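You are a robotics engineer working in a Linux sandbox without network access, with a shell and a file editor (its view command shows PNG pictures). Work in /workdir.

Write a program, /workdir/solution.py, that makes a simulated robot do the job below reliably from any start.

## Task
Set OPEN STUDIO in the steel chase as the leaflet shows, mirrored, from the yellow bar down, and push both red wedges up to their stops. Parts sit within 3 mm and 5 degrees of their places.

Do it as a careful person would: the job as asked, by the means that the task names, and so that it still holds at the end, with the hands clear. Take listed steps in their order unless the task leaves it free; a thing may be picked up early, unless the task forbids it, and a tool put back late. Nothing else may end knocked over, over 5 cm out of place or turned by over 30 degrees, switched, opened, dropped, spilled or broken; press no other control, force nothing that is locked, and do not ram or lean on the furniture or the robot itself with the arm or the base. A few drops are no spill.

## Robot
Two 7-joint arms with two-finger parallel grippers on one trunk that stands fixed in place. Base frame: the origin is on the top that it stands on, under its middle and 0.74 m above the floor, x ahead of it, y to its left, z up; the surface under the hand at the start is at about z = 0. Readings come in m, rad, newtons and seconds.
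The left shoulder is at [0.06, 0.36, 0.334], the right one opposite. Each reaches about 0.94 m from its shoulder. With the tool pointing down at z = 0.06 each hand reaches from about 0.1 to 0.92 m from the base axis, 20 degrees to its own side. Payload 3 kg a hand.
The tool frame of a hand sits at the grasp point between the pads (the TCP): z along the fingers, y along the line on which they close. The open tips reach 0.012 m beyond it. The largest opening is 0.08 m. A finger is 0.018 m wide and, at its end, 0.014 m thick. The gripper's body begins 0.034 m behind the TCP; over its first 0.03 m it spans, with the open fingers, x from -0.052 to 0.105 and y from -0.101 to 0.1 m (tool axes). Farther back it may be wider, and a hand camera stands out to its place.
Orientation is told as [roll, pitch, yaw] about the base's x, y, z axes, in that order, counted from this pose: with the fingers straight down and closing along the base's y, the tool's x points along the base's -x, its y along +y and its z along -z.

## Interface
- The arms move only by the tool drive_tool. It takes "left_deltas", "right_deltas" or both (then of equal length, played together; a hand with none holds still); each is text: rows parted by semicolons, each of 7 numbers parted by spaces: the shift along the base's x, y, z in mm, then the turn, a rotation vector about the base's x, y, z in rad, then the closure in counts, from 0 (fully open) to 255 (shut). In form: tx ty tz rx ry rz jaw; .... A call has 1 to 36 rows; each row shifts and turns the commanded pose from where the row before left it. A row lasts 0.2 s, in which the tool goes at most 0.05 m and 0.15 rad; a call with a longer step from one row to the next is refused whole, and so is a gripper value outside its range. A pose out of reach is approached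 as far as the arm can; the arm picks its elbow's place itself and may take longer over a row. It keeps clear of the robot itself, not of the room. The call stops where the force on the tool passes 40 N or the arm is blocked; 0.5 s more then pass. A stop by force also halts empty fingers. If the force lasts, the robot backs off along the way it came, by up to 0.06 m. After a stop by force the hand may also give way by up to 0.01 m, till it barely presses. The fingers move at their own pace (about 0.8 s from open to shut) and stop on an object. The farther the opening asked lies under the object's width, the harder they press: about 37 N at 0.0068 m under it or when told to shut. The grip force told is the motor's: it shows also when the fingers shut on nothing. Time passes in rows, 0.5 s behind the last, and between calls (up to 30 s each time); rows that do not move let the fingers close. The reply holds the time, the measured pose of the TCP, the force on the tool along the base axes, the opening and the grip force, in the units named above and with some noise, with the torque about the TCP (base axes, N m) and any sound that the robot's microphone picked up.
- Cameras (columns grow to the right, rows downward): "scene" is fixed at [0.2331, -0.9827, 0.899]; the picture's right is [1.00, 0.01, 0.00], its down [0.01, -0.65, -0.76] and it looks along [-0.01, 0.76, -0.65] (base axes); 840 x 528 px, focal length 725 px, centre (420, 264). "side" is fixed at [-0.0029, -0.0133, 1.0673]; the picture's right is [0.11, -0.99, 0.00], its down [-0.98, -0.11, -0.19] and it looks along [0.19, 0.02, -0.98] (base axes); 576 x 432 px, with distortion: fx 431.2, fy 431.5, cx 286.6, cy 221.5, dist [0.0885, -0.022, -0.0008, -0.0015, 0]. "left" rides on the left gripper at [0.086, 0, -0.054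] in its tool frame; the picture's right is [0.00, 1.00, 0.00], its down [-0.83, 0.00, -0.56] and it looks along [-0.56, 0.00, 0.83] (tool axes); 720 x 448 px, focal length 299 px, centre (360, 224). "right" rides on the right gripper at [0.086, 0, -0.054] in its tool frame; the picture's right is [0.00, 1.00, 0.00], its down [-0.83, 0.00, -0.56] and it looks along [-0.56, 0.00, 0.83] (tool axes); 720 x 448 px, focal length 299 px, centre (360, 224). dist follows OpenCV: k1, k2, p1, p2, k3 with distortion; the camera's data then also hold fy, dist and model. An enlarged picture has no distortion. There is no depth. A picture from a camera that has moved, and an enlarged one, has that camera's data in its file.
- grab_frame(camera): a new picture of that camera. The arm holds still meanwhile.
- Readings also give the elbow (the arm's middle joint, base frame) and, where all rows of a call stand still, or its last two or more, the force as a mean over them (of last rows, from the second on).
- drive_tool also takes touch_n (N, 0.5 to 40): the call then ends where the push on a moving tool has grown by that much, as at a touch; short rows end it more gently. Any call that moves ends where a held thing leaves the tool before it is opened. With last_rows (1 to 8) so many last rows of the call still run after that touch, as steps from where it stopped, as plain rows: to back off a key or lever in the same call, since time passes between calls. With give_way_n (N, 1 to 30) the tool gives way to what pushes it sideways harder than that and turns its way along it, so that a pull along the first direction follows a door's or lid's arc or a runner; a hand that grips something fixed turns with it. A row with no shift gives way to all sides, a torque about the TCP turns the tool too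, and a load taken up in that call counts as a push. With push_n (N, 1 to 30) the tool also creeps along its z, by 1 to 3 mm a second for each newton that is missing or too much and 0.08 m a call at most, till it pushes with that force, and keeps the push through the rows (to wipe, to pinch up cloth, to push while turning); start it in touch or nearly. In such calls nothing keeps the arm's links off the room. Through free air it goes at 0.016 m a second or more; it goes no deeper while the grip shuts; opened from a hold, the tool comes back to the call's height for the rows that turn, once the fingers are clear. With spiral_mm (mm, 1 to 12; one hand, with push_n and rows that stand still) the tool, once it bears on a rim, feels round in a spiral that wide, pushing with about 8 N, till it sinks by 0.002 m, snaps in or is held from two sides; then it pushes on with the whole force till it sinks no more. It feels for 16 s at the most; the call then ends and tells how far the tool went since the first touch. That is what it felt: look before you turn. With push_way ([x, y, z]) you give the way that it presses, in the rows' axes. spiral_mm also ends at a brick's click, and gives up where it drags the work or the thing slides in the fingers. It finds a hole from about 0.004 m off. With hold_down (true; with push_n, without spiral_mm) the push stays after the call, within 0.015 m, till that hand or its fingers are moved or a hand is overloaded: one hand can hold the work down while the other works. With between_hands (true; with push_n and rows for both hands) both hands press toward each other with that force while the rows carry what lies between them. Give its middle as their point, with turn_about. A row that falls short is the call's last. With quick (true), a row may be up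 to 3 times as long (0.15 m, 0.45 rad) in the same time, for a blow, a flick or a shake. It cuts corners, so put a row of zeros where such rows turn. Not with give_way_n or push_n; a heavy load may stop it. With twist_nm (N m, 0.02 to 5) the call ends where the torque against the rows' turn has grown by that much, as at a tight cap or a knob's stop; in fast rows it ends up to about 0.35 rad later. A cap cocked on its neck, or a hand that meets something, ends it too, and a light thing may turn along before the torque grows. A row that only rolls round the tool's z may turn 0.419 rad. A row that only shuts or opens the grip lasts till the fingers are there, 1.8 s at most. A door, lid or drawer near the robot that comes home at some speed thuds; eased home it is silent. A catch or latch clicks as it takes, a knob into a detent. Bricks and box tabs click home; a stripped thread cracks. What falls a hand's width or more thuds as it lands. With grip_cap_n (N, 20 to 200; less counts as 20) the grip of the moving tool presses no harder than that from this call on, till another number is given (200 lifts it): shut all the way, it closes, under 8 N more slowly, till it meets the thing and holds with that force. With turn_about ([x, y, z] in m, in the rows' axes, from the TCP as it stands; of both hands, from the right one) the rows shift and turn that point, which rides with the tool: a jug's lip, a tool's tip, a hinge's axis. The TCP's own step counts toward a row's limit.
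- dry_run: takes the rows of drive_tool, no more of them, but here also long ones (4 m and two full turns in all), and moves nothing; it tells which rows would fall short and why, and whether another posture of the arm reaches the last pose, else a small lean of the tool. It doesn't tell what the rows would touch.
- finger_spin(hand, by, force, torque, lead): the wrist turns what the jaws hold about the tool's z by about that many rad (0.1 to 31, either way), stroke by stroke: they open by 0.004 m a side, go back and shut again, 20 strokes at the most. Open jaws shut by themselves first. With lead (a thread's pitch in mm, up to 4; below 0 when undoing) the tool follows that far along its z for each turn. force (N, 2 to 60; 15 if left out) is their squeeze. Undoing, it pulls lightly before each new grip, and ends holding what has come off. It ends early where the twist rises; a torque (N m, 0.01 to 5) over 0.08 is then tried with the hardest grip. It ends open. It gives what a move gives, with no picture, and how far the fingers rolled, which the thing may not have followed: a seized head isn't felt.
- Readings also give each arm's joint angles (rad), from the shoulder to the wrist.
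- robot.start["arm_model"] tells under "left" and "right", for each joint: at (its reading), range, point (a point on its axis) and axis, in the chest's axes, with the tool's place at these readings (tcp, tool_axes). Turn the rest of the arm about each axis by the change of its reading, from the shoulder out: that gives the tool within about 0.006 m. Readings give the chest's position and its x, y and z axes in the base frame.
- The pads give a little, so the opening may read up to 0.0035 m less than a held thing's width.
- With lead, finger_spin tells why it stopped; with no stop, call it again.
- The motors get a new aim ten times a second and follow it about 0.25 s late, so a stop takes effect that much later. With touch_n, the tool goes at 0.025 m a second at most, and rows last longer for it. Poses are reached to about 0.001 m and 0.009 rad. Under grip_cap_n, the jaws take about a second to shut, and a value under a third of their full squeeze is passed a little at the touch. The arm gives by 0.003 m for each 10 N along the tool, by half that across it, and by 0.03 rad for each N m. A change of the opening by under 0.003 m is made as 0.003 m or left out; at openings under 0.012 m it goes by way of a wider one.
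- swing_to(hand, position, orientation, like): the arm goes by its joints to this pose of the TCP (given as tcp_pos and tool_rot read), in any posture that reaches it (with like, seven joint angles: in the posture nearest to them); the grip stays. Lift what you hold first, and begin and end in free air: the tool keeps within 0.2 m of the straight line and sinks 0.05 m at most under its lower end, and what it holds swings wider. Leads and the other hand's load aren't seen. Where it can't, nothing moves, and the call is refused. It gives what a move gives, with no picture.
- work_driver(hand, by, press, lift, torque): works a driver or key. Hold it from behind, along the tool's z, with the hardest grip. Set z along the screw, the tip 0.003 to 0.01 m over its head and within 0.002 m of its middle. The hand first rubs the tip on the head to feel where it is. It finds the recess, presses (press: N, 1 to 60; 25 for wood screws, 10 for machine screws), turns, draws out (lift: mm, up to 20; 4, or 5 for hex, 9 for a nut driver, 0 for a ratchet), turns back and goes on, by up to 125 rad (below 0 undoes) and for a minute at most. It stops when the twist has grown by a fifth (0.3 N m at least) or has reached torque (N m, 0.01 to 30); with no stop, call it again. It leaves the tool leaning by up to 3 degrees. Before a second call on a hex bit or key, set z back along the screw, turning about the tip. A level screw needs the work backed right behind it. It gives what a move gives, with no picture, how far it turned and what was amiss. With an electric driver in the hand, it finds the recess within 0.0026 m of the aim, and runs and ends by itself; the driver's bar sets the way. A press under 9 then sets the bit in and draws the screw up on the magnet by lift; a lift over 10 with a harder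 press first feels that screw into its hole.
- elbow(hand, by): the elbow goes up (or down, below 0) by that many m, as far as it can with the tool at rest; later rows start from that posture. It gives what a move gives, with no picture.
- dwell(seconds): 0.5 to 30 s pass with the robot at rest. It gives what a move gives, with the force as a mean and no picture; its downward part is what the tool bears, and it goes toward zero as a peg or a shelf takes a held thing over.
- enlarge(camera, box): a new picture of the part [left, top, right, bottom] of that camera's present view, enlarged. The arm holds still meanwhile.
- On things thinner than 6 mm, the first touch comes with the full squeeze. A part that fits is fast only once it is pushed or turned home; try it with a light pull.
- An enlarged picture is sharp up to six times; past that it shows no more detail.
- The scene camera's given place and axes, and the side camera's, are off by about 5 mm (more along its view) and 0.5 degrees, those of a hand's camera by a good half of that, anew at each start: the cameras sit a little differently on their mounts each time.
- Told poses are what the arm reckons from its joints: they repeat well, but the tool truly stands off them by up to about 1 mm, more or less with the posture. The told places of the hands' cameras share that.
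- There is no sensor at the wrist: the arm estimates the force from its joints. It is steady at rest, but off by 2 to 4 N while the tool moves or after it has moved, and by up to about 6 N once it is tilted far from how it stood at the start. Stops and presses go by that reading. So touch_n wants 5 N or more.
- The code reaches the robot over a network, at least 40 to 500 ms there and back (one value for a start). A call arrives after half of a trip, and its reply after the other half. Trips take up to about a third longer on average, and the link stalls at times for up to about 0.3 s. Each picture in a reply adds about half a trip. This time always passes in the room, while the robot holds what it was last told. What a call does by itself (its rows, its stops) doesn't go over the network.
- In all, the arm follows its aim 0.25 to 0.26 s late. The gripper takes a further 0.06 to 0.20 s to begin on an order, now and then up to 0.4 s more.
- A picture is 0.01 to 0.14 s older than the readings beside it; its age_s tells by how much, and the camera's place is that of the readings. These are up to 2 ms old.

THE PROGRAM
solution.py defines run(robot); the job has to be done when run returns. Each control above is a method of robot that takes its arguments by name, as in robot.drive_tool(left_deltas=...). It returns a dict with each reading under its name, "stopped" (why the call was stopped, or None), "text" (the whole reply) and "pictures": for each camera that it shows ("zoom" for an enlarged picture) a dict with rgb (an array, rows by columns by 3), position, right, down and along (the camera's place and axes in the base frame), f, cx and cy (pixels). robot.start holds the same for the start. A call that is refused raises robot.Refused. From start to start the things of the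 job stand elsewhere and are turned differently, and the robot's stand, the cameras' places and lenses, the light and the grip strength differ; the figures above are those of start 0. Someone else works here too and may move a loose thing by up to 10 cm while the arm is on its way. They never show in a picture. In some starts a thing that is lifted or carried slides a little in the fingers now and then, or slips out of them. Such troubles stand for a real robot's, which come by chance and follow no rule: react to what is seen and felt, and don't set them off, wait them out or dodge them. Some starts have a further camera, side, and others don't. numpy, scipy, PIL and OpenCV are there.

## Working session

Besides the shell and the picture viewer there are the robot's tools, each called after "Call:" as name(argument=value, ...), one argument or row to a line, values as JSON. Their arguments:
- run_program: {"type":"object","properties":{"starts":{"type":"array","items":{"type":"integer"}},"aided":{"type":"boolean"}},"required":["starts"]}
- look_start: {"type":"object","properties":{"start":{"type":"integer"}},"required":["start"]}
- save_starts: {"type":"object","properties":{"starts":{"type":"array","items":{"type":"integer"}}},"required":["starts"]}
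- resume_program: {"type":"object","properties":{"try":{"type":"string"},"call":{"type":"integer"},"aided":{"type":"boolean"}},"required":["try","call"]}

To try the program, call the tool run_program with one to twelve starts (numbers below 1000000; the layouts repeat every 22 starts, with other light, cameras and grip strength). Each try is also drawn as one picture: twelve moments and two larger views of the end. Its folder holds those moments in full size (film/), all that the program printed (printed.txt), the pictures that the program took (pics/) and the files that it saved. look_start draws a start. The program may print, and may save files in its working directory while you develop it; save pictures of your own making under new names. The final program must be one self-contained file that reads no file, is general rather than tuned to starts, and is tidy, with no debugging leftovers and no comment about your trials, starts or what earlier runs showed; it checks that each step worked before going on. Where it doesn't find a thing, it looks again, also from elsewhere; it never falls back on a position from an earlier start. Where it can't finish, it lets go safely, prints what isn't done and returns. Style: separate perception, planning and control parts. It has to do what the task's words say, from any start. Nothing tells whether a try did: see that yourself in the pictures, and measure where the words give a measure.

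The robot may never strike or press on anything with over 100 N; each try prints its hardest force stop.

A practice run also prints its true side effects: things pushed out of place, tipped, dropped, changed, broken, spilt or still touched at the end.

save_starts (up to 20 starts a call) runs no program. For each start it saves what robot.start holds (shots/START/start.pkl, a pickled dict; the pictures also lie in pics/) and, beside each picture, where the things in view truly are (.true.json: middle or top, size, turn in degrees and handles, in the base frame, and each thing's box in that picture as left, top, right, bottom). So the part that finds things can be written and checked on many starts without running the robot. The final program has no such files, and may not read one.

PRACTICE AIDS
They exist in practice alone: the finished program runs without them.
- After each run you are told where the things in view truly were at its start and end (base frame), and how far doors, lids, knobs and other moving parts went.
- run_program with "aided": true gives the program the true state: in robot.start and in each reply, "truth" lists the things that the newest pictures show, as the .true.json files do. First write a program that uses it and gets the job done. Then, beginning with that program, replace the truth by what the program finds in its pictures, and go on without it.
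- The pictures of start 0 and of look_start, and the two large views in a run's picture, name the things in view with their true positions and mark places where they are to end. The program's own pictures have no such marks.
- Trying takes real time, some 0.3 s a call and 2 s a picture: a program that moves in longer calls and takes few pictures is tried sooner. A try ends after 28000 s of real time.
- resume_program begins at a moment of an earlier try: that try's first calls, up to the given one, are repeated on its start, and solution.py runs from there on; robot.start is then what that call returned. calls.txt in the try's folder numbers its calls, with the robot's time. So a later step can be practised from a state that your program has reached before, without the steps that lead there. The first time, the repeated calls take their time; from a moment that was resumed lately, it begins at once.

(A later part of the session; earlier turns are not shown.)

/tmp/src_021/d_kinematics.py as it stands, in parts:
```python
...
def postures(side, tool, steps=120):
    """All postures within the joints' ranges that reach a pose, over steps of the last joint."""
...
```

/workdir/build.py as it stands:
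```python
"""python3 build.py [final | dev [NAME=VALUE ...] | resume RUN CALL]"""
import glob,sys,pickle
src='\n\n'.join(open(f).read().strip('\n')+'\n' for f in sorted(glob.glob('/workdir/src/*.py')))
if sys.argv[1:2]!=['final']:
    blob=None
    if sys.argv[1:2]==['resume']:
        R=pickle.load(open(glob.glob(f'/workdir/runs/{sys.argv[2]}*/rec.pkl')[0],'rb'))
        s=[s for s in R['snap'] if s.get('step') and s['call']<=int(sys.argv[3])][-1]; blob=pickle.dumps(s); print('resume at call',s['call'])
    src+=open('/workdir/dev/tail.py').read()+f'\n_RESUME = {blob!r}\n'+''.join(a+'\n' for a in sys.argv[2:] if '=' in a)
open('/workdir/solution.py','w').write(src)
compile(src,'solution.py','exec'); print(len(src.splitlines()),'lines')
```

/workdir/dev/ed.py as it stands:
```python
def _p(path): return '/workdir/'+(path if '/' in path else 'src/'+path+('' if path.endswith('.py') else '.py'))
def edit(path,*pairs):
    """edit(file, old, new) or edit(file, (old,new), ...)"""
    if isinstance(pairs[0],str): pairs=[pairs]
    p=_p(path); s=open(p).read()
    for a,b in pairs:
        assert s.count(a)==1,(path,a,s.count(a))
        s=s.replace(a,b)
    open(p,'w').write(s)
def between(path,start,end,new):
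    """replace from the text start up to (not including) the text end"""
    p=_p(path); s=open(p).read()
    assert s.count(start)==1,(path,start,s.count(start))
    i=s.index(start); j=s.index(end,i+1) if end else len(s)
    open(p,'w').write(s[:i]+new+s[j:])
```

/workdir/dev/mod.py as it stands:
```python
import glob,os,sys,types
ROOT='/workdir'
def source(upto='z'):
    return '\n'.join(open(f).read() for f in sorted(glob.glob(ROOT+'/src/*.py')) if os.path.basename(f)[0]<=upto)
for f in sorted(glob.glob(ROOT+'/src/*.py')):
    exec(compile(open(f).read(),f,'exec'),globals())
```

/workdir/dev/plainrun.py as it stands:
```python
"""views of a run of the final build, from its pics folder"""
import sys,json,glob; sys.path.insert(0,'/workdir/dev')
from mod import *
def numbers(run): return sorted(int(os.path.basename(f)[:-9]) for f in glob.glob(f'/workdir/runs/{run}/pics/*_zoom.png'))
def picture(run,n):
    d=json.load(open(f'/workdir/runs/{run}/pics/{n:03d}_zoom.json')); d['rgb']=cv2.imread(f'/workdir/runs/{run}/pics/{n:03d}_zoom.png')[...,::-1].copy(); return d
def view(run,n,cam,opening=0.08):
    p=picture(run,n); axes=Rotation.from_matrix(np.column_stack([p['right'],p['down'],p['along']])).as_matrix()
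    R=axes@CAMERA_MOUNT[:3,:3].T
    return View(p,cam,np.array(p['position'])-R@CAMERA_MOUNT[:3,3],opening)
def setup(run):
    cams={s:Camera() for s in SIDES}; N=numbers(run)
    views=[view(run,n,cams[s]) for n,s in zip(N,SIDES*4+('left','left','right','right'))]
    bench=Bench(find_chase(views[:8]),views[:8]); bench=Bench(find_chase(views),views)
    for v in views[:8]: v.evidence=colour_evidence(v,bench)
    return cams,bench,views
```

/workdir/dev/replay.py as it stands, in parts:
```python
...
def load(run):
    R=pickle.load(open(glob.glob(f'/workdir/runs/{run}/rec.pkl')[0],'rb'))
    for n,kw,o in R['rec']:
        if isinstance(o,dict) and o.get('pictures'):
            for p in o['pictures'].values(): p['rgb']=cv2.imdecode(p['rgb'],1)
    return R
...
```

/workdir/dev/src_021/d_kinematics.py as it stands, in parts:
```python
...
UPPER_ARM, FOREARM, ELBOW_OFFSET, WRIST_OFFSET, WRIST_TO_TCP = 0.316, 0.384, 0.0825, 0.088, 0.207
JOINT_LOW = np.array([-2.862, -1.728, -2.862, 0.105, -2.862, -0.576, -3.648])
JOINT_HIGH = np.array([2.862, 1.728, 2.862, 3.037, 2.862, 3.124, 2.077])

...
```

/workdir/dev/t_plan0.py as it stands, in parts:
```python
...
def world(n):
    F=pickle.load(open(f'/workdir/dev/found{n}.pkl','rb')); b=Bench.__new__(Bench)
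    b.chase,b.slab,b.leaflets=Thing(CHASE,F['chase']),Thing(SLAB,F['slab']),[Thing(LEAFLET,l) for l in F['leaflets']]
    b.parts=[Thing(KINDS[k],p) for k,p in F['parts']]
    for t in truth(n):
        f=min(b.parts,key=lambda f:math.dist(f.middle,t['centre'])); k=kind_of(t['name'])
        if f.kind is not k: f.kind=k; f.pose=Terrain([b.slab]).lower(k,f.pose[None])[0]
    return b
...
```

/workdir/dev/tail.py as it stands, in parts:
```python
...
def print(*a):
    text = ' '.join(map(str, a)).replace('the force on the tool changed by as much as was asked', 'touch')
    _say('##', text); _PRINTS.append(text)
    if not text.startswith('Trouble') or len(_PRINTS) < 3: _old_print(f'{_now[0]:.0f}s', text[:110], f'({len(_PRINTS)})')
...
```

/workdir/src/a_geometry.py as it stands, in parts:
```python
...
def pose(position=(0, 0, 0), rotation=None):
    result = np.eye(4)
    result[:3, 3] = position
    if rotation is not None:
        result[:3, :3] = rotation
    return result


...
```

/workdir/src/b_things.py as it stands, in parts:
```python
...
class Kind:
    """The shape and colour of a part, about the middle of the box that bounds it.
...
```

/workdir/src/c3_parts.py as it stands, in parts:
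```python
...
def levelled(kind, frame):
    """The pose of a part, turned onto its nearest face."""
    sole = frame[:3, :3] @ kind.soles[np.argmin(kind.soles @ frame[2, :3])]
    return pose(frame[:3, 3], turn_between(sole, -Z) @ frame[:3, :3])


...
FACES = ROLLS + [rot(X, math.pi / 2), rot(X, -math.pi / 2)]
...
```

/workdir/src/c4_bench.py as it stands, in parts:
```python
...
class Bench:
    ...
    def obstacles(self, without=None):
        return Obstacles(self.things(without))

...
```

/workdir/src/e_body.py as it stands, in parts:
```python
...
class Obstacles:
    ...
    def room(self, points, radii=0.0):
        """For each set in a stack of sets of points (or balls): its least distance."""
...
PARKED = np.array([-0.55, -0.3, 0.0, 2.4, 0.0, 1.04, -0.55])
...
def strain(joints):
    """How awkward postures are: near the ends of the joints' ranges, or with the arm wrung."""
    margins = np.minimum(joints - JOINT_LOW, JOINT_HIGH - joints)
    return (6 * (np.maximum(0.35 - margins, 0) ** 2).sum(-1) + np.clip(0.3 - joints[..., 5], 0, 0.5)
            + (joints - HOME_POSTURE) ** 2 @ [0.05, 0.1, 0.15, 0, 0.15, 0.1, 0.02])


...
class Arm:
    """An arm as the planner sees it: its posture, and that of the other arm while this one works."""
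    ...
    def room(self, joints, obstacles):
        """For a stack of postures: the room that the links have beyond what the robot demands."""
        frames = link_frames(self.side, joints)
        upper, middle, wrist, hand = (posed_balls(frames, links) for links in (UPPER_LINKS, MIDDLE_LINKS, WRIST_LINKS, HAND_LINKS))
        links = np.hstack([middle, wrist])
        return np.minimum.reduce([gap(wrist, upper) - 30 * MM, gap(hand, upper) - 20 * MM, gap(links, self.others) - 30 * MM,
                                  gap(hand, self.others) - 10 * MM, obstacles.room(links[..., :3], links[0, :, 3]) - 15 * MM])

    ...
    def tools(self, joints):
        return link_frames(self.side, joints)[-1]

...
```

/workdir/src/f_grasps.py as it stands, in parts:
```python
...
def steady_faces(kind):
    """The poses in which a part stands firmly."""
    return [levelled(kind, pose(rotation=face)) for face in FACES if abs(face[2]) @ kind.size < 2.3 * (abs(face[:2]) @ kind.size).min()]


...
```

```bash
cd /workdir/dev; OMP_NUM_THREADS=1 timeout 570 python3 t_plan0.py 2>&1 | cut -c1-220
```

```text
0 16s/3 reg:detr3.9t40/33 T:layr3.6t30/53v1 wed:layl1.7t28/40 wed:layl3.3t20/56v1v1
1 66s/18 E:detr4.1t30/30 DRAGr0.5t0[-13. -22.   0.]v1 I:detr2.9t10/10 I:layr3.2t30/53 foo:detr3.1t30/30 foo:layl4.5t50/33 foo:layl4.6t20/56v1 wed:detr2.1t20/0
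2 8s/2 I:detl3.6t40/40
3 20s/4 P:detl1.9t10/10 P:layl2.5t50/33 E:detr3.7t30/30v1v1 foo:detl2.8t10/10v1 wed:detr2.7t30/30 wed:detl2.4t20/20
4 15s/4 E:detr4.6t20/20v1 reg:detr4.7t45/43 wed:detl2.7t10/10
5 14s/4 S:detl2.9t16/20 wed:layr2.5t60/30 wed:layl3.6t20/56v1
6 12s/2 P:detr2.8t20/20 S:detl2.2t20/0 wed:layr3.2t50/33v1v1
7 22s/5 P:detl3.0t20/20 P:layr4.4t20/56v1v1 T:detl3.1t47/30 DRAGr2.4t45[-38. -65.   0.] I:detr2.7t10/10v1 I:layr3.6t50/33
8 18s/4 O:detl3.3t30/30 N:detl2.5t10/10v1 N:layl2.0t50/33 T:detl5.5t60/53
9 17s/6 spa:layr4.1t20/56v1 I:detr3.2t10/10 I:layr3.0t30/53 foo:detr3.7t38/30
10 17s/5 spa:detr3.0t19/20v1 T:detr6.6t30/30v1v1 T:layr2.4t50/33v1 wed:detr3.4t36/20
11 23s/6 T:detl4.2t50/50 U:detr2.4t20/20 U:layr2.3t30/53v1 U:setr4.5t10/10!NOROUTE!NOROUTE wed:layr2.8t30/53
12 8s/2 I:detl3.7t50/50
13 7s/1 
14 10s/2 spa:layl3.8t30/46v1v1 T:detr3.8t20/20v1
15 11s/2 T:detl3.2t40/40 I:layr3.2t22/53v1
16 14s/4 T:detl4.0t40/40 U:detr1.9t0/0 U:layr2.2t30/53
17 17s/4 spa:detr2.4t17/0 P:detl2.2t10/10 P:layr3.0t50/33 E:detr4.2t31/33v1 T:detl3.0t40/40
18 42s/11 reg:detl4.8t10/3v1 reg:rell4.8t0/45   S:detr2.2t0/0 S:layr2.6t30/53 T:layl4.2t40/36 D:detr2.7t17/30 I:detl7.1t50/50 wed:detr2.5t37/0
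19 13s/3 spa:detl2.4t9/20 T:detr3.4t20/20v1 foo:detr3.3t40/40
20 14s/4 S:detl3.2t13/10 T:detl4.5t50/50 wed:detr2.7t14/40
21 24s/4 E:detl3.8t51/50 N:detl3.3t20/20 S:detr2.0t0/0 I:detl5.3t50/50 O:detr2.1t10/10 O:layl2.9t50/33 wed:layr2.6t31/53v1
```

```bash
cd /workdir/dev; OMP_NUM_THREADS=1 python3 t_plan0.py 11 2>&1 | grep -A1 "^U:\|^T:" | cut -c1-230
```

```text
T:detl4.2t50/50 1.6s [  0.  -19.3  10.8] 0.027 [-0.06 -0.03 -0.12  2.93  0.16  1.11  0.06] [ 0.43  0.1  -0.2   2.73  0.09  1.18  0.01]
T:setr1.8t0/0v1 0.2s [0.  0.  4.9] 0.05 [ 0.82  0.84  0.52  1.58 -0.51  0.87  0.1 ] [ 0.64  0.39  0.5   2.3  -0.38  0.53 -0.14]
   push 0.1s right 1.1 [ -0.  -42.5  16.6] [-0. -1.  0.] 
U:detr2.4t20/20 3.2s [-7.1  0.  -2.2] 0.05 [ 1.11  1.14 -0.08  0.92 -0.32  1.06 -1.53] [ 1.24  0.9  -0.1   1.33 -0.34  0.93 -1.39]
U:layr2.3t30/53v1 1.8s [-6.9  0.   7. ] 0.05 [ 0.67  1.05  0.48  1.17  0.11  1.11 -1.87] [0.65 1.03 0.6  1.41 0.54 0.91 1.16]
U:setr4.5t10/10!NOROUTE!NOROUTE 5.8s [-0.5  0.   8.3] 0.05 [-2.59 -1.19 -2.13  1.37 -0.88  1.05 -1.  ] [ 0.69  0.51  0.52  2.07 -0.42  0.84 -3.22]
   push 0.1s right 1.3 [ -0.  -42.5  16.6] [ 0.  1. -0.] 
```

```bash
cd /workdir; python3 - <<'E'
import pickle,glob,numpy as np
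Q=[]
for f in sorted(glob.glob('runs/02[01]_*/rec.pkl')):
    R=pickle.load(open(f,'rb'))
    q=np.array([kw['like'] for n,kw,o in R['rec'] if n=='swing_to']); Q.append(q)
    if abs(q[:,0]).max()>1.8 or abs(q[:,2]).max()>2.0: print(f,q[(abs(q[:,0])>1.8)|(abs(q[:,2])>2.0)].round(2)[:4])
Q=np.vstack(Q); print(len(Q)); print(np.percentile(Q,[0,0.5,5,50,95,99.5,100],axis=0).round(2))
E
```

```text
1590
[[-1.24 -0.88 -1.8   0.86 -2.32 -0.49 -3.41]
 [-0.85 -0.56 -0.72  0.93 -1.36 -0.18 -3.36]
 [-0.55 -0.3  -0.29  1.54 -0.55  0.3  -2.45]
 [ 0.63  0.15  0.07  2.4  -0.01  0.8  -0.47]
 [ 1.21  0.79  0.64  2.9   0.61  1.33  1.24]
 [ 1.51  1.18  1.18  3.02  1.32  1.61  1.88]
 [ 1.72  1.27  1.97  3.04  2.43  1.74  2.03]]
```

```bash
cd /workdir && python3 - <<'E'
import sys; sys.path.insert(0,'dev')
from ed import *
edit('d_kinematics',('''JOINT_LOW = np.array([-2.862, -1.728,''','''
# The ranges of the joints, with the first one narrowed so that an arm never works over its back.
JOINT_LOW = np.array([-2.1, -1.728,'''),('JOINT_HIGH = np.array([2.862, 1.728','JOINT_HIGH = np.array([2.1, 1.728'))
edit('f_grasps','''    return [levelled(kind, pose(rotation=face)) for face in FACES if abs(face[2]) @ kind.size < 2.3 * (abs(face[:2]) @ kind.size).min()]''',
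'''    return [levelled(kind, pose(rotation=face)) for face in FACES
            if abs(face[2]) @ kind.size < 2.3 * (abs(face[:2]) @ kind.size).min()]''')
E
cd dev; OMP_NUM_THREADS=1 timeout 570 python3 t_plan0.py 2>&1 | cut -c1-220 | grep "!\|^11 \|^1 \|^18 "
```

```text
1 63s/19 DRAGr0.5t0[-13. -22.   0.]v1 I:detr2.9t10/10 I:layr3.2t30/53 foo:detr3.1t30/30 foo:layl4.5t50/33 foo:layl4.6t20/56v1 wed:detr2.1t20/0
11 24s/8 T:detl4.2t50/50 U:detr2.4t20/20 U:layr2.3t30/53v1 U:detr4.6t20/20 wed:layr2.8t30/53
18 41s/10 reg:detl4.8t10/3v1 reg:rell4.8t0/45   S:detr2.2t0/0 S:layr2.6t30/53 T:layl4.2t40/36 D:detr2.7t17/30 I:detl7.1t50/50 wed:detr2.5t37/0
```

```bash
cd /workdir/dev; OMP_NUM_THREADS=1 python3 t_plan0.py 11 2>&1 | grep "^U:" | cut -c1-230; cat > /tmp/q.py <<'E'
import sys; sys.path.insert(0,'/workdir/dev')
from t_plan0 import *
b=world(11); q=np.array([0.55,1.19,1.01,1.37,-0.88,1.05,-1.]); A=Arm('right',PARKED,PARKED)
T=A.tools(q)[0]; print(T[:3,3]); Q=postures('right',T); r=A.room(Q,b.obstacles()); c=strain(Q)
for i in np.argsort(c)[:40:2]: print(Q[i].round(2),round(c[i],2),round(r[i]*1000))
E
python3 /tmp/q.py
```

```text
U:detr2.4t20/20 3.6s [-7.1  0.  -2.2] 0.05 [ 1.11  1.14 -0.08  0.92 -0.32  1.06 -1.53] [ 1.24  0.9  -0.1   1.33 -0.34  0.93 -1.39]
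U:layr2.3t30/53v1 1.9s [-6.9  0.   7. ] 0.05 [ 0.67  1.05  0.48  1.17  0.11  1.11 -1.87] [0.65 1.03 0.6  1.41 0.54 0.91 1.16]
U:detr4.6t20/20 6.4s [-0.9  0.   8.2] 0.05 [1.09 0.85 0.15 1.44 0.31 0.83 1.5 ] [1.01 0.84 0.17 1.45 0.29 0.85 1.45]
U:setr1.0t0/0 0.2s [0.  0.  4.9] 0.05 [ 1.12  0.85  0.12  1.41 -0.11  0.88  1.79] [ 1.09  0.4   0.1   2.21 -0.08  0.53 -0.33]
[0.28 0.34 0.1 ]
[ 1.1   0.86  0.18  1.42  0.05  0.84 -1.43] 0.12 -17
[ 1.17  0.85  0.09  1.42  0.14  0.85 -1.48] 0.12 -22
[ 1.24  0.85 -0.01  1.42  0.23  0.86 -1.53] 0.13 -26
[ 1.32  0.85 -0.1   1.41  0.32  0.87 -1.58] 0.15 -31
[ 1.39  0.86 -0.21  1.41  0.42  0.89 -1.63] 0.18 -34
[ 1.47  0.88 -0.31  1.4   0.52  0.92 -1.68] 0.21 -39
[ 1.55  0.91 -0.43  1.39  0.63  0.95 -1.72] 0.26 -45
[ 1.64  0.94 -0.55  1.38  0.75  0.99 -1.77] 0.32 -50
[ 1.72  1.   -0.69  1.37  0.88  1.05 -1.82] 0.41 -55
[ 0.5   1.28  1.13  1.36 -1.03  1.12 -0.95] 0.53 15
[ 0.45  1.43  1.31  1.34 -1.23  1.24 -0.91] 0.73 15
[-1.23 -1.2   2.09  1.34  1.24  1.25 -1.92] 1.21 -75
[-1.42 -1.    2.45  1.37  0.88  1.05 -1.82] 1.32 -55
[-1.59 -0.91  2.71  1.39  0.63  0.95 -1.72] 1.72 -45
[-1.67 -0.88  2.83  1.4   0.52  0.92 -1.68] 2.16 -39
```

```bash
cd /workdir && python3 build.py dev _LIMIT=2000
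```

```text
2626 lines
```

Call:
run_program(
  starts=[109,110,111,115,116,117,119,120,121,131],
  aided=true,
)

```text
start 109: the program ran to its end; ended at 990 s after 593 calls; force stops 0; side effects: none; picture: runs/023_start109/film.png
truly, at the start (base frame, m): spacing block middle [0.318, -0.005, 0.021], turned 0.0 degrees; letter o sort middle [0.489, 0.251, 0.016], turned 176.0 degrees; letter p sort middle [0.441, 0.433, 0.024], turned 2.0 degrees; letter e sort middle [0.154, 0.519, 0.017], turned 85.0 degrees; letter n sort middle [0.271, 0.498, 0.024], turned -57.0 degrees; spacing block middle [0.451, 0.069, 0.021], turned 68.0 degrees; letter s sort middle [0.453, 0.118, 0.024], turned 91.0 degrees; letter t sort middle [0.135, 0.231, 0.012], turned 82.0 degrees; letter u sort middle [0.259, 0.292, 0.024], turned -69.0 degrees; letter d sort middle [0.388, 0.319, 0.024], turned 83.0 degrees; letter i sort middle [0.13, 0.45, 0.012], turned 15.0 degrees; letter o sort middle [0.307, 0.419, 0.024], turned -87.0 degrees; reglet strip middle [0.138, 0.023, 0.008], turned -92.0 degrees; stepped foot stick middle [0.297, -0.192, 0.019], turned 86.0 degrees; quoin wedge middle [0.486, -0.156, 0.012], turned -64.0 degrees; quoin wedge middle [0.271, -0.07, 0.023], turned -44.0 degrees
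truly, at the end (base frame, m): spacing block middle [0.346, 0.092, 0.025], turned 90.0 degrees; letter o sort middle [0.346, 0.118, 0.028], turned -90.0 degrees; letter p sort middle [0.346, 0.147, 0.028], turned -90.0 degrees; letter e sort middle [0.346, 0.172, 0.028], turned -90.0 degrees; letter n sort middle [0.346, 0.2, 0.028], turned -90.0 degrees; spacing block middle [0.346, 0.228, 0.025], turned -90.0 degrees; letter s sort middle [0.286, 0.095, 0.028], turned 90.0 degrees; letter t sort middle [0.286, 0.122, 0.028], turned -90.0 degrees; letter u sort middle [0.286, 0.15, 0.028], turned -90.0 degrees; letter d sort middle [0.286, 0.18, 0.028], turned -90.0 degrees; letter i sort middle [0.286, 0.201, 0.028], turned 90.0 degrees; letter o sort middle [0.286, 0.222, 0.028], turned -90.0 degrees; reglet strip middle [0.316, 0.16, 0.024], turned -90.0 degrees; stepped foot stick middle [0.248, 0.159, 0.023], turned -90.0 degrees; quoin wedge middle [0.233, 0.113, 0.027], turned -90.0 degrees; quoin wedge middle [0.233, 0.192, 0.027], turned -90.0 degrees
990s OPEN STUDIO is set and both wedges are at their stops. (1)

start 110: the program ran to its end; ended at 1005 s after 633 calls; force stops 1, the hardest at 40 N; side effects: none; picture: runs/023_start110/film.png
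truly, at the start (base frame, m): spacing block middle [0.409, -0.148, 0.021], turned -80.0 degrees; letter o sort middle [0.437, 0.163, 0.024], turned 94.0 degrees; letter p sort middle [0.473, 0.356, 0.02], turned 129.0 degrees; letter e sort middle [0.123, 0.172, 0.012], turned -171.0 degrees; letter n sort middle [0.379, 0.439, 0.018], turned -120.0 degrees; spacing block middle [0.397, -0.068, 0.021], turned -115.0 degrees; letter s sort middle [0.43, 0.051, 0.024], turned -4.0 degrees; letter t sort middle [0.153, 0.269, 0.014], turned 157.0 degrees; letter u sort middle [0.351, 0.197, 0.024], turned -169.0 degrees; letter d sort middle [0.433, 0.273, 0.024], turned 156.0 degrees; letter i sort middle [0.143, 0.012, 0.012], turned 50.0 degrees; letter o sort middle [0.36, 0.316, 0.024], turned 115.0 degrees; reglet strip middle [0.139, -0.231, 0.008], turned 71.0 degrees; stepped foot stick middle [0.272, -0.18, 0.019], turned -90.0 degrees; quoin wedge middle [0.386, -0.242, 0.023], turned 145.0 degrees; quoin wedge middle [0.323, -0.321, 0.017], turned 72.0 degrees
truly, at the end (base frame, m): spacing block middle [0.346, 0.127, 0.025], turned -90.0 degrees; letter o sort middle [0.346, 0.018, 0.028], turned 90.0 degrees; letter p sort middle [0.346, 0.046, 0.028], turned -90.0 degrees; letter e sort middle [0.346, 0.071, 0.028], turned -90.0 degrees; letter n sort middle [0.346, 0.099, 0.028], turned 90.0 degrees; spacing block middle [0.346, -0.009, 0.025], turned -90.0 degrees; letter s sort middle [0.286, -0.006, 0.028], turned -90.0 degrees; letter t sort middle [0.286, 0.022, 0.028], turned -90.0 degrees; letter u sort middle [0.286, 0.05, 0.028], turned -90.0 degrees; letter d sort middle [0.286, 0.079, 0.028], turned -90.0 degrees; letter i sort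 middle [0.286, 0.1, 0.028], turned -90.0 degrees; letter o sort middle [0.286, 0.122, 0.028], turned 90.0 degrees; reglet strip middle [0.316, 0.06, 0.024], turned 90.0 degrees; stepped foot stick middle [0.248, 0.059, 0.023], turned -90.0 degrees; quoin wedge middle [0.234, 0.091, 0.027], turned -90.0 degrees; quoin wedge middle [0.234, 0.013, 0.027], turned -90.0 degrees
359s Trouble: the right hand was stopped: stopped in row 5 (right hand): the force on the tool passed its limit at  (1)
493s Trouble: the T sits badly in the hand; trying again. (2)
1005s OPEN STUDIO is set and both wedges are at their stops. (4)

start 111: the program ran to its end; ended at 1214 s after 599 calls; force stops 0; side effects: none; picture: runs/023_start111/film.png
truly, at the start (base frame, m): spacing block middle [0.331, 0.025, 0.021], turned -127.0 degrees; letter o sort middle [0.285, 0.362, 0.024], turned 179.0 degrees; letter p sort middle [0.47, 0.434, 0.021], turned 86.0 degrees; letter e sort middle [0.13, 0.238, 0.012], turned 103.0 degrees; letter n sort middle [0.317, 0.49, 0.024], turned 179.0 degrees; spacing block middle [0.431, 0.203, 0.021], turned -170.0 degrees; letter s sort middle [0.444, 0.284, 0.024], turned 44.0 degrees; letter t sort middle [0.225, 0.531, 0.02], turned 163.0 degrees; letter u sort middle [0.307, 0.297, 0.024], turned -86.0 degrees; letter d sort middle [0.389, 0.358, 0.024], turned -89.0 degrees; letter i sort middle [0.154, 0.023, 0.006], turned -15.0 degrees; letter o sort middle [0.35, 0.419, 0.024], turned 49.0 degrees; reglet strip middle [0.133, -0.093, 0.008], turned 75.0 degrees; stepped foot stick middle [0.328, -0.195, 0.019], turned 144.0 degrees; quoin wedge middle [0.476, -0.13, 0.018], turned 34.0 degrees; quoin wedge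 middle [0.441, -0.186, 0.023], turned 107.0 degrees
truly, at the end (base frame, m): spacing block middle [0.346, 0.091, 0.025], turned -90.0 degrees; letter o sort middle [0.286, 0.222, 0.028], turned -90.0 degrees; letter p sort middle [0.346, 0.146, 0.028], turned -90.0 degrees; letter e sort middle [0.346, 0.171, 0.028], turned -90.0 degrees; letter n sort middle [0.346, 0.199, 0.028], turned 90.0 degrees; spacing block middle [0.346, 0.227, 0.025], turned -90.0 degrees; letter s sort middle [0.286, 0.094, 0.028], turned 90.0 degrees; letter t sort middle [0.286, 0.122, 0.028], turned -90.0 degrees; letter u sort middle [0.286, 0.15, 0.028], turned -90.0 degrees; letter d sort middle [0.286, 0.179, 0.028], turned -90.0 degrees; letter i sort middle [0.286, 0.2, 0.028], turned 90.0 degrees; letter o sort middle [0.346, 0.118, 0.028], turned -90.0 degrees; reglet strip middle [0.316, 0.159, 0.024], turned 90.0 degrees; stepped foot stick middle [0.248, 0.159, 0.023], turned -90.0 degrees; quoin wedge middle [0.234, 0.113, 0.027], turned -90.0 degrees; quoin wedge middle [0.234, 0.191, 0.027], turned -90.0 degrees
1094s Trouble: the right hand was stopped: stopped (right hand): the held thing left the tool; trying again. (1)
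1213s OPEN STUDIO is set and both wedges are at their stops. (2)

start 115: the program ran to its end; ended at 929 s after 484 calls; force stops 0; side effects: none; picture: runs/023_start115/film.png
truly, at the start (base frame, m): spacing block middle [0.336, -0.167, 0.021], turned 153.0 degrees; letter o sort middle [0.378, 0.157, 0.024], turned 165.0 degrees; letter p sort middle [0.482, 0.261, 0.018], turned -96.0 degrees; letter e sort middle [0.225, 0.157, 0.024], turned -145.0 degrees; letter n sort middle [0.317, 0.293, 0.024], turned -106.0 degrees; spacing block middle [0.438, -0.087, 0.021], turned 82.0 degrees; letter s sort middle [0.471, 0.149, 0.02], turned 46.0 degrees; letter t sort middle [0.149, 0.192, 0.012], turned 73.0 degrees; letter u sort middle [0.432, 0.024, 0.024], turned -34.0 degrees; letter d sort middle [0.409, 0.24, 0.024], turned 22.0 degrees; letter i sort middle [0.152, -0.177, 0.012], turned 113.0 degrees; letter o sort middle [0.454, 0.336, 0.024], turned -27.0 degrees; reglet strip middle [0.215, -0.23, 0.02], turned -90.0 degrees; stepped foot stick middle [0.272, -0.23, 0.019], turned -90.0 degrees; quoin wedge middle [0.327, -0.32, 0.023], turned 3.0 degrees; quoin wedge middle [0.435, -0.279, 0.023], turned -22.0 degrees
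truly, at the end (base frame, m): spacing block middle [0.346, 0.077, 0.025], turned -90.0 degrees; letter o sort middle [0.286, 0.072, 0.028], turned 90.0 degrees; letter p sort middle [0.346, -0.004, 0.028], turned -90.0 degrees; letter e sort middle [0.346, 0.021, 0.028], turned -90.0 degrees; letter n sort middle [0.346, 0.049, 0.028], turned -90.0 degrees; spacing block middle [0.346, -0.059, 0.025], turned 90.0 degrees; letter s sort middle [0.286, -0.056, 0.028], turned -90.0 degrees; letter t sort middle [0.286, -0.028, 0.028], turned -90.0 degrees; letter u sort middle [0.286, 0.0, 0.028], turned -90.0 degrees; letter d sort middle [0.286, 0.029, 0.028], turned -90.0 degrees; letter i sort middle [0.286, 0.05, 0.028], turned 90.0 degrees; letter o sort middle [0.346, -0.032, 0.028], turned -90.0 degrees; reglet strip middle [0.316, 0.009, 0.024], turned -90.0 degrees; stepped foot stick middle [0.248, 0.009, 0.023], turned -90.0 degrees; quoin wedge middle [0.234, 0.041, 0.027], turned -90.0 degrees; quoin wedge middle [0.234, -0.037, 0.027], turned -90.0 degrees
113s Trouble: the O isn't where it was; trying again. (1)
928s OPEN STUDIO is set and both wedges are at their stops. (2)

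start 116: the program ran to its end; ended at 870 s after 542 calls; force stops 0; side effects: none; picture: runs/023_start116/film.png
truly, at the start (base frame, m): spacing block middle [0.323, -0.135, 0.021], turned -3.0 degrees; letter o sort middle [0.399, 0.26, 0.024], turned 80.0 degrees; letter p sort middle [0.287, 0.408, 0.024], turned 168.0 degrees; letter e sort middle [0.155, 0.234, 0.012], turned -10.0 degrees; letter n sort middle [0.451, 0.376, 0.024], turned -21.0 degrees; spacing block middle [0.427, -0.08, 0.021], turned 131.0 degrees; letter s sort middle [0.474, 0.111, 0.019], turned 87.0 degrees; letter t sort middle [0.16, 0.16, 0.012], turned -8.0 degrees; letter u sort middle [0.473, 0.182, 0.02], turned 80.0 degrees; letter d sort middle [0.321, 0.189, 0.024], turned 111.0 degrees; letter i sort middle [0.147, 0.032, 0.012], turned 58.0 degrees; letter o sort middle [0.319, 0.337, 0.024], turned 47.0 degrees; reglet strip middle [0.131, -0.096, 0.008], turned 105.0 degrees; stepped foot stick middle [0.272, -0.18, 0.019], turned -90.0 degrees; quoin wedge middle [0.471, -0.217, 0.018], turned -52.0 degrees; quoin wedge middle [0.432, -0.328, 0.014], turned -24.0 degrees
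truly, at the end (base frame, m): spacing block middle [0.346, 0.128, 0.025], turned 90.0 degrees; letter o sort middle [0.346, 0.018, 0.028], turned 90.0 degrees; letter p sort middle [0.346, 0.047, 0.028], turned -90.0 degrees; letter e sort middle [0.346, 0.072, 0.028], turned -90.0 degrees; letter n sort middle [0.346, 0.1, 0.028], turned -90.0 degrees; spacing block middle [0.346, -0.008, 0.025], turned 90.0 degrees; letter s sort middle [0.286, -0.005, 0.028], turned -90.0 degrees; letter t sort middle [0.286, 0.022, 0.028], turned -90.0 degrees; letter u sort middle [0.286, 0.05, 0.028], turned -90.0 degrees; letter d sort middle [0.286, 0.08, 0.028], turned -90.0 degrees; letter i sort middle [0.286, 0.101, 0.028], turned -90.0 degrees; letter o sort middle [0.286, 0.122, 0.028], turned 90.0 degrees; reglet strip middle [0.316, 0.06, 0.024], turned 90.0 degrees; stepped foot stick middle [0.248, 0.059, 0.023], turned -90.0 degrees; quoin wedge middle [0.234, 0.013, 0.027], turned -90.0 degrees; quoin wedge middle [0.234, 0.092, 0.027], turned -90.0 degrees
165s Trouble: the right hand was stopped: stopped in row 3 (right hand): touch; trying again. (1)
173s Trouble: the right hand was stopped: stopped in row 3 (right hand): touch; trying again. (2)
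870s OPEN STUDIO is set and both wedges are at their stops. (5)

start 117: the program ran to its end; ended at 1149 s after 568 calls; force stops 0; side effects: none; picture: runs/023_start117/film.png
truly, at the start (base frame, m): spacing block middle [0.393, -0.169, 0.021], turned -178.0 degrees; letter o sort middle [0.373, 0.236, 0.024], turned -172.0 degrees; letter p sort middle [0.343, 0.451, 0.013], turned 1.0 degrees; letter e sort middle [0.122, 0.139, 0.012], turned -178.0 degrees; letter n sort middle [0.307, 0.38, 0.024], turned -92.0 degrees; spacing block middle [0.408, -0.084, 0.021], turned -159.0 degrees; letter s sort middle [0.458, 0.238, 0.024], turned -115.0 degrees; letter t sort middle [0.201, 0.427, 0.022], turned -148.0 degrees; letter u sort middle [0.459, 0.026, 0.024], turned -163.0 degrees; letter d sort middle [0.305, 0.193, 0.024], turned 117.0 degrees; letter i sort middle [0.157, 0.254, 0.006], turned 10.0 degrees; letter o sort middle [0.307, 0.319, 0.024], turned -87.0 degrees; reglet strip middle [0.123, -0.111, 0.008], turned 96.0 degrees; stepped foot stick middle [0.272, -0.18, 0.019], turned -90.0 degrees; quoin wedge middle [0.316, -0.268, 0.023], turned 96.0 degrees; quoin wedge middle [0.456, -0.192, 0.023], turned -128.0 degrees
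truly, at the end (base frame, m): spacing block middle [0.346, 0.127, 0.025], turned -90.0 degrees; letter o sort middle [0.346, 0.018, 0.028], turned 90.0 degrees; letter p sort middle [0.346, 0.046, 0.028], turned -90.0 degrees; letter e sort middle [0.346, 0.072, 0.028], turned -90.0 degrees; letter n sort middle [0.346, 0.1, 0.028], turned 90.0 degrees; spacing block middle [0.346, -0.009, 0.025], turned -90.0 degrees; letter s sort middle [0.286, -0.005, 0.028], turned 90.0 degrees; letter t sort middle [0.286, 0.022, 0.028], turned -90.0 degrees; letter u sort middle [0.286, 0.05, 0.028], turned -90.0 degrees; letter d sort middle [0.286, 0.08, 0.028], turned -90.0 degrees; letter i sort middle [0.286, 0.101, 0.028], turned 90.0 degrees; letter o sort middle [0.286, 0.122, 0.028], turned -90.0 degrees; reglet strip middle [0.316, 0.06, 0.024], turned 90.0 degrees; stepped foot stick middle [0.248, 0.059, 0.023], turned -90.0 degrees; quoin wedge middle [0.234, 0.092, 0.027], turned -90.0 degrees; quoin wedge middle [0.234, 0.013, 0.027], turned -90.0 degrees
1149s OPEN STUDIO is set and both wedges are at their stops. (1)

start 119: the program ran to its end; ended at 847 s after 538 calls; force stops 0; side effects: none; picture: runs/023_start119/film.png
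truly, at the start (base frame, m): spacing block middle [0.418, -0.151, 0.021], turned -110.0 degrees; letter o sort middle [0.47, 0.047, 0.02], turned -26.0 degrees; letter p sort middle [0.427, 0.312, 0.024], turned -92.0 degrees; letter e sort middle [0.126, 0.194, 0.012], turned -153.0 degrees; letter n sort middle [0.313, 0.44, 0.019], turned -158.0 degrees; spacing block middle [0.483, -0.061, 0.011], turned 78.0 degrees; letter s sort middle [0.472, 0.207, 0.02], turned 135.0 degrees; letter t sort middle [0.23, 0.252, 0.024], turned 85.0 degrees; letter u sort middle [0.303, -0.117, 0.024], turned 82.0 degrees; letter d sort middle [0.359, 0.206, 0.024], turned -86.0 degrees; letter i sort middle [0.155, 0.014, 0.006], turned -146.0 degrees; letter o sort middle [0.307, 0.319, 0.024], turned -87.0 degrees; reglet strip middle [0.159, -0.16, 0.008], turned 81.0 degrees; stepped foot stick middle [0.277, -0.31, 0.016], turned 170.0 degrees; quoin wedge middle [0.351, -0.231, 0.023], turned 62.0 degrees; quoin wedge middle [0.425, -0.312, 0.018], turned 157.0 degrees
truly, at the end (base frame, m): spacing block middle [0.346, -0.008, 0.025], turned -90.0 degrees; letter o sort middle [0.346, 0.018, 0.028], turned -90.0 degrees; letter p sort middle [0.346, 0.047, 0.028], turned -90.0 degrees; letter e sort middle [0.346, 0.072, 0.028], turned -90.0 degrees; letter n sort middle [0.346, 0.1, 0.028], turned 90.0 degrees; spacing block middle [0.346, 0.127, 0.025], turned 90.0 degrees; letter s sort middle [0.286, -0.005, 0.028], turned 90.0 degrees; letter t sort middle [0.286, 0.022, 0.028], turned -90.0 degrees; letter u sort middle [0.286, 0.05, 0.028], turned -90.0 degrees; letter d sort middle [0.286, 0.08, 0.028], turned -90.0 degrees; letter i sort middle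 [0.286, 0.101, 0.028], turned -90.0 degrees; letter o sort middle [0.286, 0.122, 0.028], turned -90.0 degrees; reglet strip middle [0.316, 0.06, 0.024], turned 90.0 degrees; stepped foot stick middle [0.248, 0.059, 0.023], turned -90.0 degrees; quoin wedge middle [0.234, 0.092, 0.027], turned -90.0 degrees; quoin wedge middle [0.234, 0.013, 0.027], turned -90.0 degrees
711s Trouble: the left hand stopped 9 mm and 1 degrees short; trying again. (1)
847s OPEN STUDIO is set and both wedges are at their stops. (2)

start 120: the program ran to its end; ended at 870 s after 535 calls; force stops 0; side effects: none; picture: runs/023_start120/film.png
truly, at the start (base frame, m): spacing block middle [0.471, -0.201, 0.017], turned -35.0 degrees; letter o sort middle [0.436, -0.101, 0.024], turned -34.0 degrees; letter p sort middle [0.477, 0.268, 0.018], turned 34.0 degrees; letter e sort middle [0.139, 0.081, 0.012], turned -111.0 degrees; letter n sort middle [0.289, 0.285, 0.024], turned 169.0 degrees; spacing block middle [0.389, -0.162, 0.021], turned 109.0 degrees; letter s sort middle [0.418, 0.146, 0.024], turned -44.0 degrees; letter t sort middle [0.147, 0.281, 0.014], turned 21.0 degrees; letter u sort middle [0.451, 0.002, 0.024], turned 155.0 degrees; letter d sort middle [0.475, 0.1, 0.012], turned 180.0 degrees; letter i sort middle [0.221, 0.136, 0.024], turned 97.0 degrees; letter o sort middle [0.307, 0.219, 0.024], turned -87.0 degrees; reglet strip middle [0.124, -0.174, 0.008], turned -60.0 degrees; stepped foot stick middle [0.272, -0.28, 0.019], turned -90.0 degrees; quoin wedge middle [0.288, -0.415, 0.018], turned 153.0 degrees; quoin wedge middle [0.475, -0.327, 0.017], turned 170.0 degrees
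truly, at the end (base frame, m): spacing block middle [0.346, 0.027, 0.025], turned 90.0 degrees; letter o sort middle [0.346, -0.082, 0.028], turned -90.0 degrees; letter p sort middle [0.346, -0.054, 0.028], turned -90.0 degrees; letter e sort middle [0.346, -0.029, 0.028], turned -90.0 degrees; letter n sort middle [0.346, -0.001, 0.028], turned 90.0 degrees; spacing block middle [0.346, -0.109, 0.025], turned 90.0 degrees; letter s sort middle [0.286, -0.106, 0.028], turned -90.0 degrees; letter t sort middle [0.286, -0.078, 0.028], turned -90.0 degrees; letter u sort middle [0.286, -0.05, 0.028], turned -90.0 degrees; letter d sort middle [0.286, -0.021, 0.028], turned -90.0 degrees; letter i sort middle [0.286, 0.0, 0.028], turned 90.0 degrees; letter o sort middle [0.286, 0.022, 0.028], turned -90.0 degrees; reglet strip middle [0.316, -0.041, 0.024], turned 90.0 degrees; stepped foot stick middle [0.248, -0.041, 0.023], turned -90.0 degrees; quoin wedge middle [0.234, -0.009, 0.027], turned -90.0 degrees; quoin wedge middle [0.234, -0.087, 0.027], turned -90.0 degrees
870s OPEN STUDIO is set and both wedges are at their stops. (1)

start 121: the program ran to its end; ended at 1005 s after 629 calls; force stops 0; side effects: none; picture: runs/023_start121/film.png
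truly, at the start (base frame, m): spacing block middle [0.356, -0.024, 0.021], turned -10.0 degrees; letter o sort middle [0.307, 0.358, 0.024], turned -91.0 degrees; letter p sort middle [0.373, 0.538, 0.018], turned -125.0 degrees; letter e sort middle [0.216, 0.54, 0.018], turned 55.0 degrees; letter n sort middle [0.295, 0.487, 0.024], turned 18.0 degrees; spacing block middle [0.423, 0.178, 0.021], turned -108.0 degrees; letter s sort middle [0.438, 0.239, 0.024], turned 68.0 degrees; letter t sort middle [0.228, 0.369, 0.024], turned -68.0 degrees; letter u sort middle [0.491, 0.311, 0.015], turned 158.0 degrees; letter d sort middle [0.394, 0.389, 0.024], turned -24.0 degrees; letter i sort middle [0.184, 0.053, 0.024], turned 6.0 degrees; letter o sort middle [0.307, 0.419, 0.024], turned -87.0 degrees; reglet strip middle [0.175, -0.131, 0.019], turned -168.0 degrees; stepped foot stick middle [0.457, -0.15, 0.019], turned -175.0 degrees; quoin wedge middle [0.335, -0.114, 0.023], turned 131.0 degrees; quoin wedge middle [0.395, -0.227, 0.014], turned 8.0 degrees
truly, at the end (base frame, m): spacing block middle [0.346, 0.092, 0.025], turned 90.0 degrees; letter o sort middle [0.346, 0.118, 0.028], turned -90.0 degrees; letter p sort middle [0.346, 0.147, 0.028], turned -90.0 degrees; letter e sort middle [0.346, 0.172, 0.028], turned -90.0 degrees; letter n sort middle [0.346, 0.2, 0.028], turned -90.0 degrees; spacing block middle [0.346, 0.227, 0.025], turned 90.0 degrees; letter s sort middle [0.286, 0.095, 0.028], turned 90.0 degrees; letter t sort middle [0.286, 0.122, 0.028], turned -90.0 degrees; letter u sort middle [0.286, 0.15, 0.028], turned -90.0 degrees; letter d sort middle [0.286, 0.18, 0.028], turned -90.0 degrees; letter i sort middle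 [0.286, 0.201, 0.028], turned -90.0 degrees; letter o sort middle [0.286, 0.223, 0.028], turned -90.0 degrees; reglet strip middle [0.316, 0.16, 0.024], turned -90.0 degrees; stepped foot stick middle [0.248, 0.159, 0.023], turned -90.0 degrees; quoin wedge middle [0.233, 0.113, 0.027], turned -90.0 degrees; quoin wedge middle [0.233, 0.192, 0.027], turned -90.0 degrees
233s Trouble: the left hand was stopped: stopped in row 5 (left hand): the held thing left the tool; trying again. (1)
1005s OPEN STUDIO is set and both wedges are at their stops. (2)

start 131: the program ran to its end; ended at 1049 s after 592 calls; force stops 0; side effects: none; picture: runs/023_start131/film.png
truly, at the start (base frame, m): spacing block middle [0.318, -0.005, 0.021], turned 0.0 degrees; letter o sort middle [0.489, 0.251, 0.016], turned 176.0 degrees; letter p sort middle [0.441, 0.433, 0.024], turned 2.0 degrees; letter e sort middle [0.154, 0.519, 0.017], turned 85.0 degrees; letter n sort middle [0.271, 0.498, 0.024], turned -57.0 degrees; spacing block middle [0.451, 0.069, 0.021], turned 68.0 degrees; letter s sort middle [0.453, 0.118, 0.024], turned 91.0 degrees; letter t sort middle [0.135, 0.231, 0.012], turned 82.0 degrees; letter u sort middle [0.259, 0.292, 0.024], turned -69.0 degrees; letter d sort middle [0.388, 0.319, 0.024], turned 83.0 degrees; letter i sort middle [0.13, 0.45, 0.012], turned 15.0 degrees; letter o sort middle [0.307, 0.419, 0.024], turned -87.0 degrees; reglet strip middle [0.138, 0.023, 0.008], turned -92.0 degrees; stepped foot stick middle [0.297, -0.192, 0.019], turned 86.0 degrees; quoin wedge middle [0.486, -0.156, 0.012], turned -64.0 degrees; quoin wedge middle [0.271, -0.07, 0.023], turned -44.0 degrees
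truly, at the end (base frame, m): spacing block middle [0.346, 0.092, 0.025], turned 90.0 degrees; letter o sort middle [0.346, 0.118, 0.028], turned -90.0 degrees; letter p sort middle [0.346, 0.147, 0.028], turned -90.0 degrees; letter e sort middle [0.346, 0.172, 0.028], turned -90.0 degrees; letter n sort middle [0.346, 0.2, 0.028], turned -90.0 degrees; spacing block middle [0.346, 0.227, 0.025], turned -90.0 degrees; letter s sort middle [0.286, 0.095, 0.028], turned 90.0 degrees; letter t sort middle [0.286, 0.122, 0.028], turned -90.0 degrees; letter u sort middle [0.286, 0.15, 0.028], turned -90.0 degrees; letter d sort middle [0.286, 0.18, 0.028], turned -90.0 degrees; letter i sort middle [0.286, 0.201, 0.028], turned 90.0 degrees; letter o sort middle [0.286, 0.222, 0.028], turned -90.0 degrees; reglet strip middle [0.316, 0.16, 0.024], turned -90.0 degrees; stepped foot stick middle [0.248, 0.159, 0.023], turned -90.0 degrees; quoin wedge middle [0.234, 0.113, 0.027], turned -90.0 degrees; quoin wedge middle [0.234, 0.192, 0.027], turned -90.0 degrees
1048s OPEN STUDIO is set and both wedges are at their stops. (1)
```

```bash
cd /workdir; for r in 110 116 119; do echo "=== $r"; grep -n -B9 -A5 "## Trouble" runs/023_start$r/trace.txt | cut -c1-190 | head -80; done
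```

```text
=== 110
46-   303 c183 PICK spacing block [409 -148 20] right set cost 2.8 tilt 10/10 w50 [-4.1 0.0 14.7]
47-   308 c186    refit spa e0.82 f0.75 l0.00 lean 0 [0.1 0.2 -0.2] | true spacing  [0 -0 -1] t0
48-   317 c191    picked 49.0
49-   319 c193    in hand [-0.3 -0.0 -0.3][0.0 0.3 -0.0] 0.93
50-   333 c200   push spa y [-1.0 -20.8] 0.4
51-   345 c210      -> [-1.1 -0.1] -0.3 chase [295.8 58.3 15.2]
52-   345 c210 PICK reglet [139 -231 8] right lay cost 3.8 tilt 40/33 w10 [1.8 0.0 10.7]
53-   351 c213    refit reg e0.99 f0.99 l0.00 lean 0 [0.4 0.0 0.1] | true reglet s [0 0 0] t0
54-   359 c218    STOP drive_tool stopped in row 5 (right hand): the force on the tool passed its limit at 40 N (the readings are from after the stop) of 5
55:   359 c218 ## Trouble: the right hand was stopped: stopped in row 5 (right hand): the force on the tool passed its limit at 40 N (the readings are from after the stop); trying again.
56-   360 c220    in hand [-6.0 -0.3 7.9][0.4 -6.7 -0.5] 0.98
57-   369 c225    refit reg e0.96 f0.99 l0.00 lean 0 [0.3 3.4 0.0] | true reglet s [1 -1 -1] t0
58-   376 c230 LOOKED missing: [] [] 
59-   376 c230 PICK reglet [221 -156 19] left set cost 1.9 tilt 0/0 w10 [0.0 0.0 8.5]
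60-   386 c235    refit reg e0.97 f0.93 l0.00 lean 0 [-0.2 0.1 0.0] | true reglet s [0 -0 -1] t0
--
72-   450 c278   push S y [0.7 -21.5] 0.2
73-   463 c288      -> [0.4 0.0] 0.1 chase [295.4 61.1 15.2]
74-   463 c288 PICK T [153 270 13] right lay cost 4.1 tilt 30/30 w50 [-10.9 0.0 -9.5]
75-   475 c292    refit T e0.73 f0.96 l0.23 lean 6 [-1.5 0.1 -0.8] | true letter t [-2 1 -1] t90
76-   475 c292    REPLAN 80.2
77-   475 c292 PICK T [151 270 13] right lay cost 3.0 tilt 24/60 w50 [-14.1 0.0 -7.1]
78-   480 c294    refit T e0.78 f0.97 l0.22 lean 7 [0.4 0.2 0.1] | true letter t [-1 1 -1] t90
79-   489 c299    picked 49.4
80-   493 c302    in hand [-1.7 0.2 -1.6][-0.4 -5.2 0.3] 0.67
81:   493 c302 ## Trouble: the T sits badly in the hand; trying again.
82-   495 c304    in hand [-0.3 0.1 -0.1][-0.1 1.0 0.1] 0.61
83-   503 c309    refit T None [0.0 0.0 0.0] | true letter t [-0 -2 1] t180
84:   503 c309 ## Trouble: the T isn't where it was laid; trying again.
85-   509 c314 LOOKED missing: ['T'] [('T', '[360 -119 23]', '[-0.0 -0.0 -1.0]')] 
86-   509 c314 inspect T [360 -119 23] [-0.0 -0.0 -1.0]
87-   516 c318    refit T e0.81 f0.96 l0.05 lean 0 [-0.4 0.1 0.0] | true letter t [-0 -1 -1] t180
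88-   516 c318    -> T [360 -119 23] [-0.0 -0.0 -1.0] True
89-   516 c318 PICK T [360 -119 23] right lay cost 1.6 tilt 50/40 w27 [0.0 -9.2 -9.9]
=== 116
14-   120 c63     in hand [0.3 0.2 -0.9][-0.0 -0.4 -0.0] 0.78
15-   129 c69    push O y [-0.6 -21.0] 0.0
16-   143 c79       -> [-1.4 -0.1] 0.4 chase [295.0 60.2 15.3]
17-   143 c79  PICK P [286 408 23] right lay cost 2.8 tilt 20/20 w26 [0.0 0.9 8.2]
18-   149 c82     refit P e0.80 f0.84 l0.73 lean 0 [1.0 0.4 -0.1] | true letter p [0 1 -1] t0
19-   157 c87     picked 25.3
20-   159 c89     in hand [-0.1 -0.2 -0.2][0.0 1.2 -0.1] 0.79
21-   162 c91     STOP drive_tool stopped in row 7 (right hand): touch of 16
22-   164 c92     STOP drive_tool stopped in row 3 (right hand): touch of 12
23:   165 c93  ## Trouble: the right hand was stopped: stopped in row 3 (right hand): touch; trying again.
24-   167 c95     in hand [-0.2 -0.0 -0.4][0.1 -1.0 -0.1] 0.78
25-   170 c97     STOP drive_tool stopped in row 7 (right hand): touch of 16
26-   171 c98     STOP drive_tool stopped in row 3 (right hand): touch of 12
27:   173 c99  ## Trouble: the right hand was stopped: stopped in row 3 (right hand): touch; trying again.
28-   176 c101    in hand [0.4 0.0 -0.1][0.1 0.4 -0.0] 0.80
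29-   179 c103    STOP drive_tool stopped in row 7 (right hand): touch of 16
30-   180 c104    STOP drive_tool stopped in row 3 (right hand): touch of 12
31:   182 c105 ## Trouble: the right hand was stopped: stopped in row 3 (right hand): touch; trying again.
32-   183 c107    in hand [0.2 -0.1 0.1][0.1 0.4 -0.1] 0.75
33-   187 c109    STOP drive_tool stopped in row 7 (right hand): touch of 16
34-   188 c110    STOP drive_tool stopped in row 3 (right hand): touch of 12
35:   189 c111 ## Trouble: the right hand was stopped: stopped in row 3 (right hand): touch; trying again.
36-   191 c113    in hand [0.0 0.0 0.0][0.0 0.3 0.0] 0.81
37-   199 c118    refit P e0.82 f0.79 l0.78 lean 0 [-0.8 -0.3 0.0] | true letter p [-1 -0 -1] t0
38-   209 c124    refit D None [0.0 0.0 0.0] | true letter p [-19 -71 -1] t0
39-   209 c124 LOOKED missing: [] [] 
40-   209 c124 PICK P [340 260 23] right set cost 1.6 tilt 0/0 w50 [-4.1 0.0 4.9]
=== 119
107-   657 c412      -> [-1.2 -0.1] -0.4 chase [295.4 59.5 15.5]
108-   657 c412 PICK O [307 320 23] right set cost 1.1 tilt 0/0 w50 [-0.0 0.0 4.9]
109-   662 c416    refit O e0.85 f0.90 l0.72 lean 0 [-0.1 -1.0 -0.2] | true letter o [0 0 -1] t0
110-   670 c421    picked 49.4
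111-   672 c423    in hand [0.2 -0.3 -0.8][0.0 0.0 -0.1] 0.81
112-   685 c430   push O y [-1.0 -20.6] -0.2
113-   697 c440      -> [-1.3 0.1] -0.4 chase [295.3 59.7 15.6]
114-   697 c440 PICK foot stick [276 -310 16] left set cost 4.1 tilt 18/0 w14 [-7.2 -14.5 10.6]
115-   705 c444 REFUSED swing_to it found no way there; nothing moved
116:   711 c445 ## Trouble: the left hand stopped 9 mm and 1 degrees short; trying again.
117-   721 c452 LOOKED missing: [] [] 
118-   721 c452 PICK foot stick [277 -310 15] right lay cost 3.6 tilt 38/30 w27 [-5.9 0.0 12.9]
119-   724 c454    refit foo e0.83 f0.90 l0.00 lean 16 [-0.2 -0.8 0.6] | true stepped  [-0 0 -0] t19
120-   732 c459    picked 26.3
121-   734 c461    in hand [-0.1 -0.0 -0.1][-0.1 0.3 -0.1] 0.95
```

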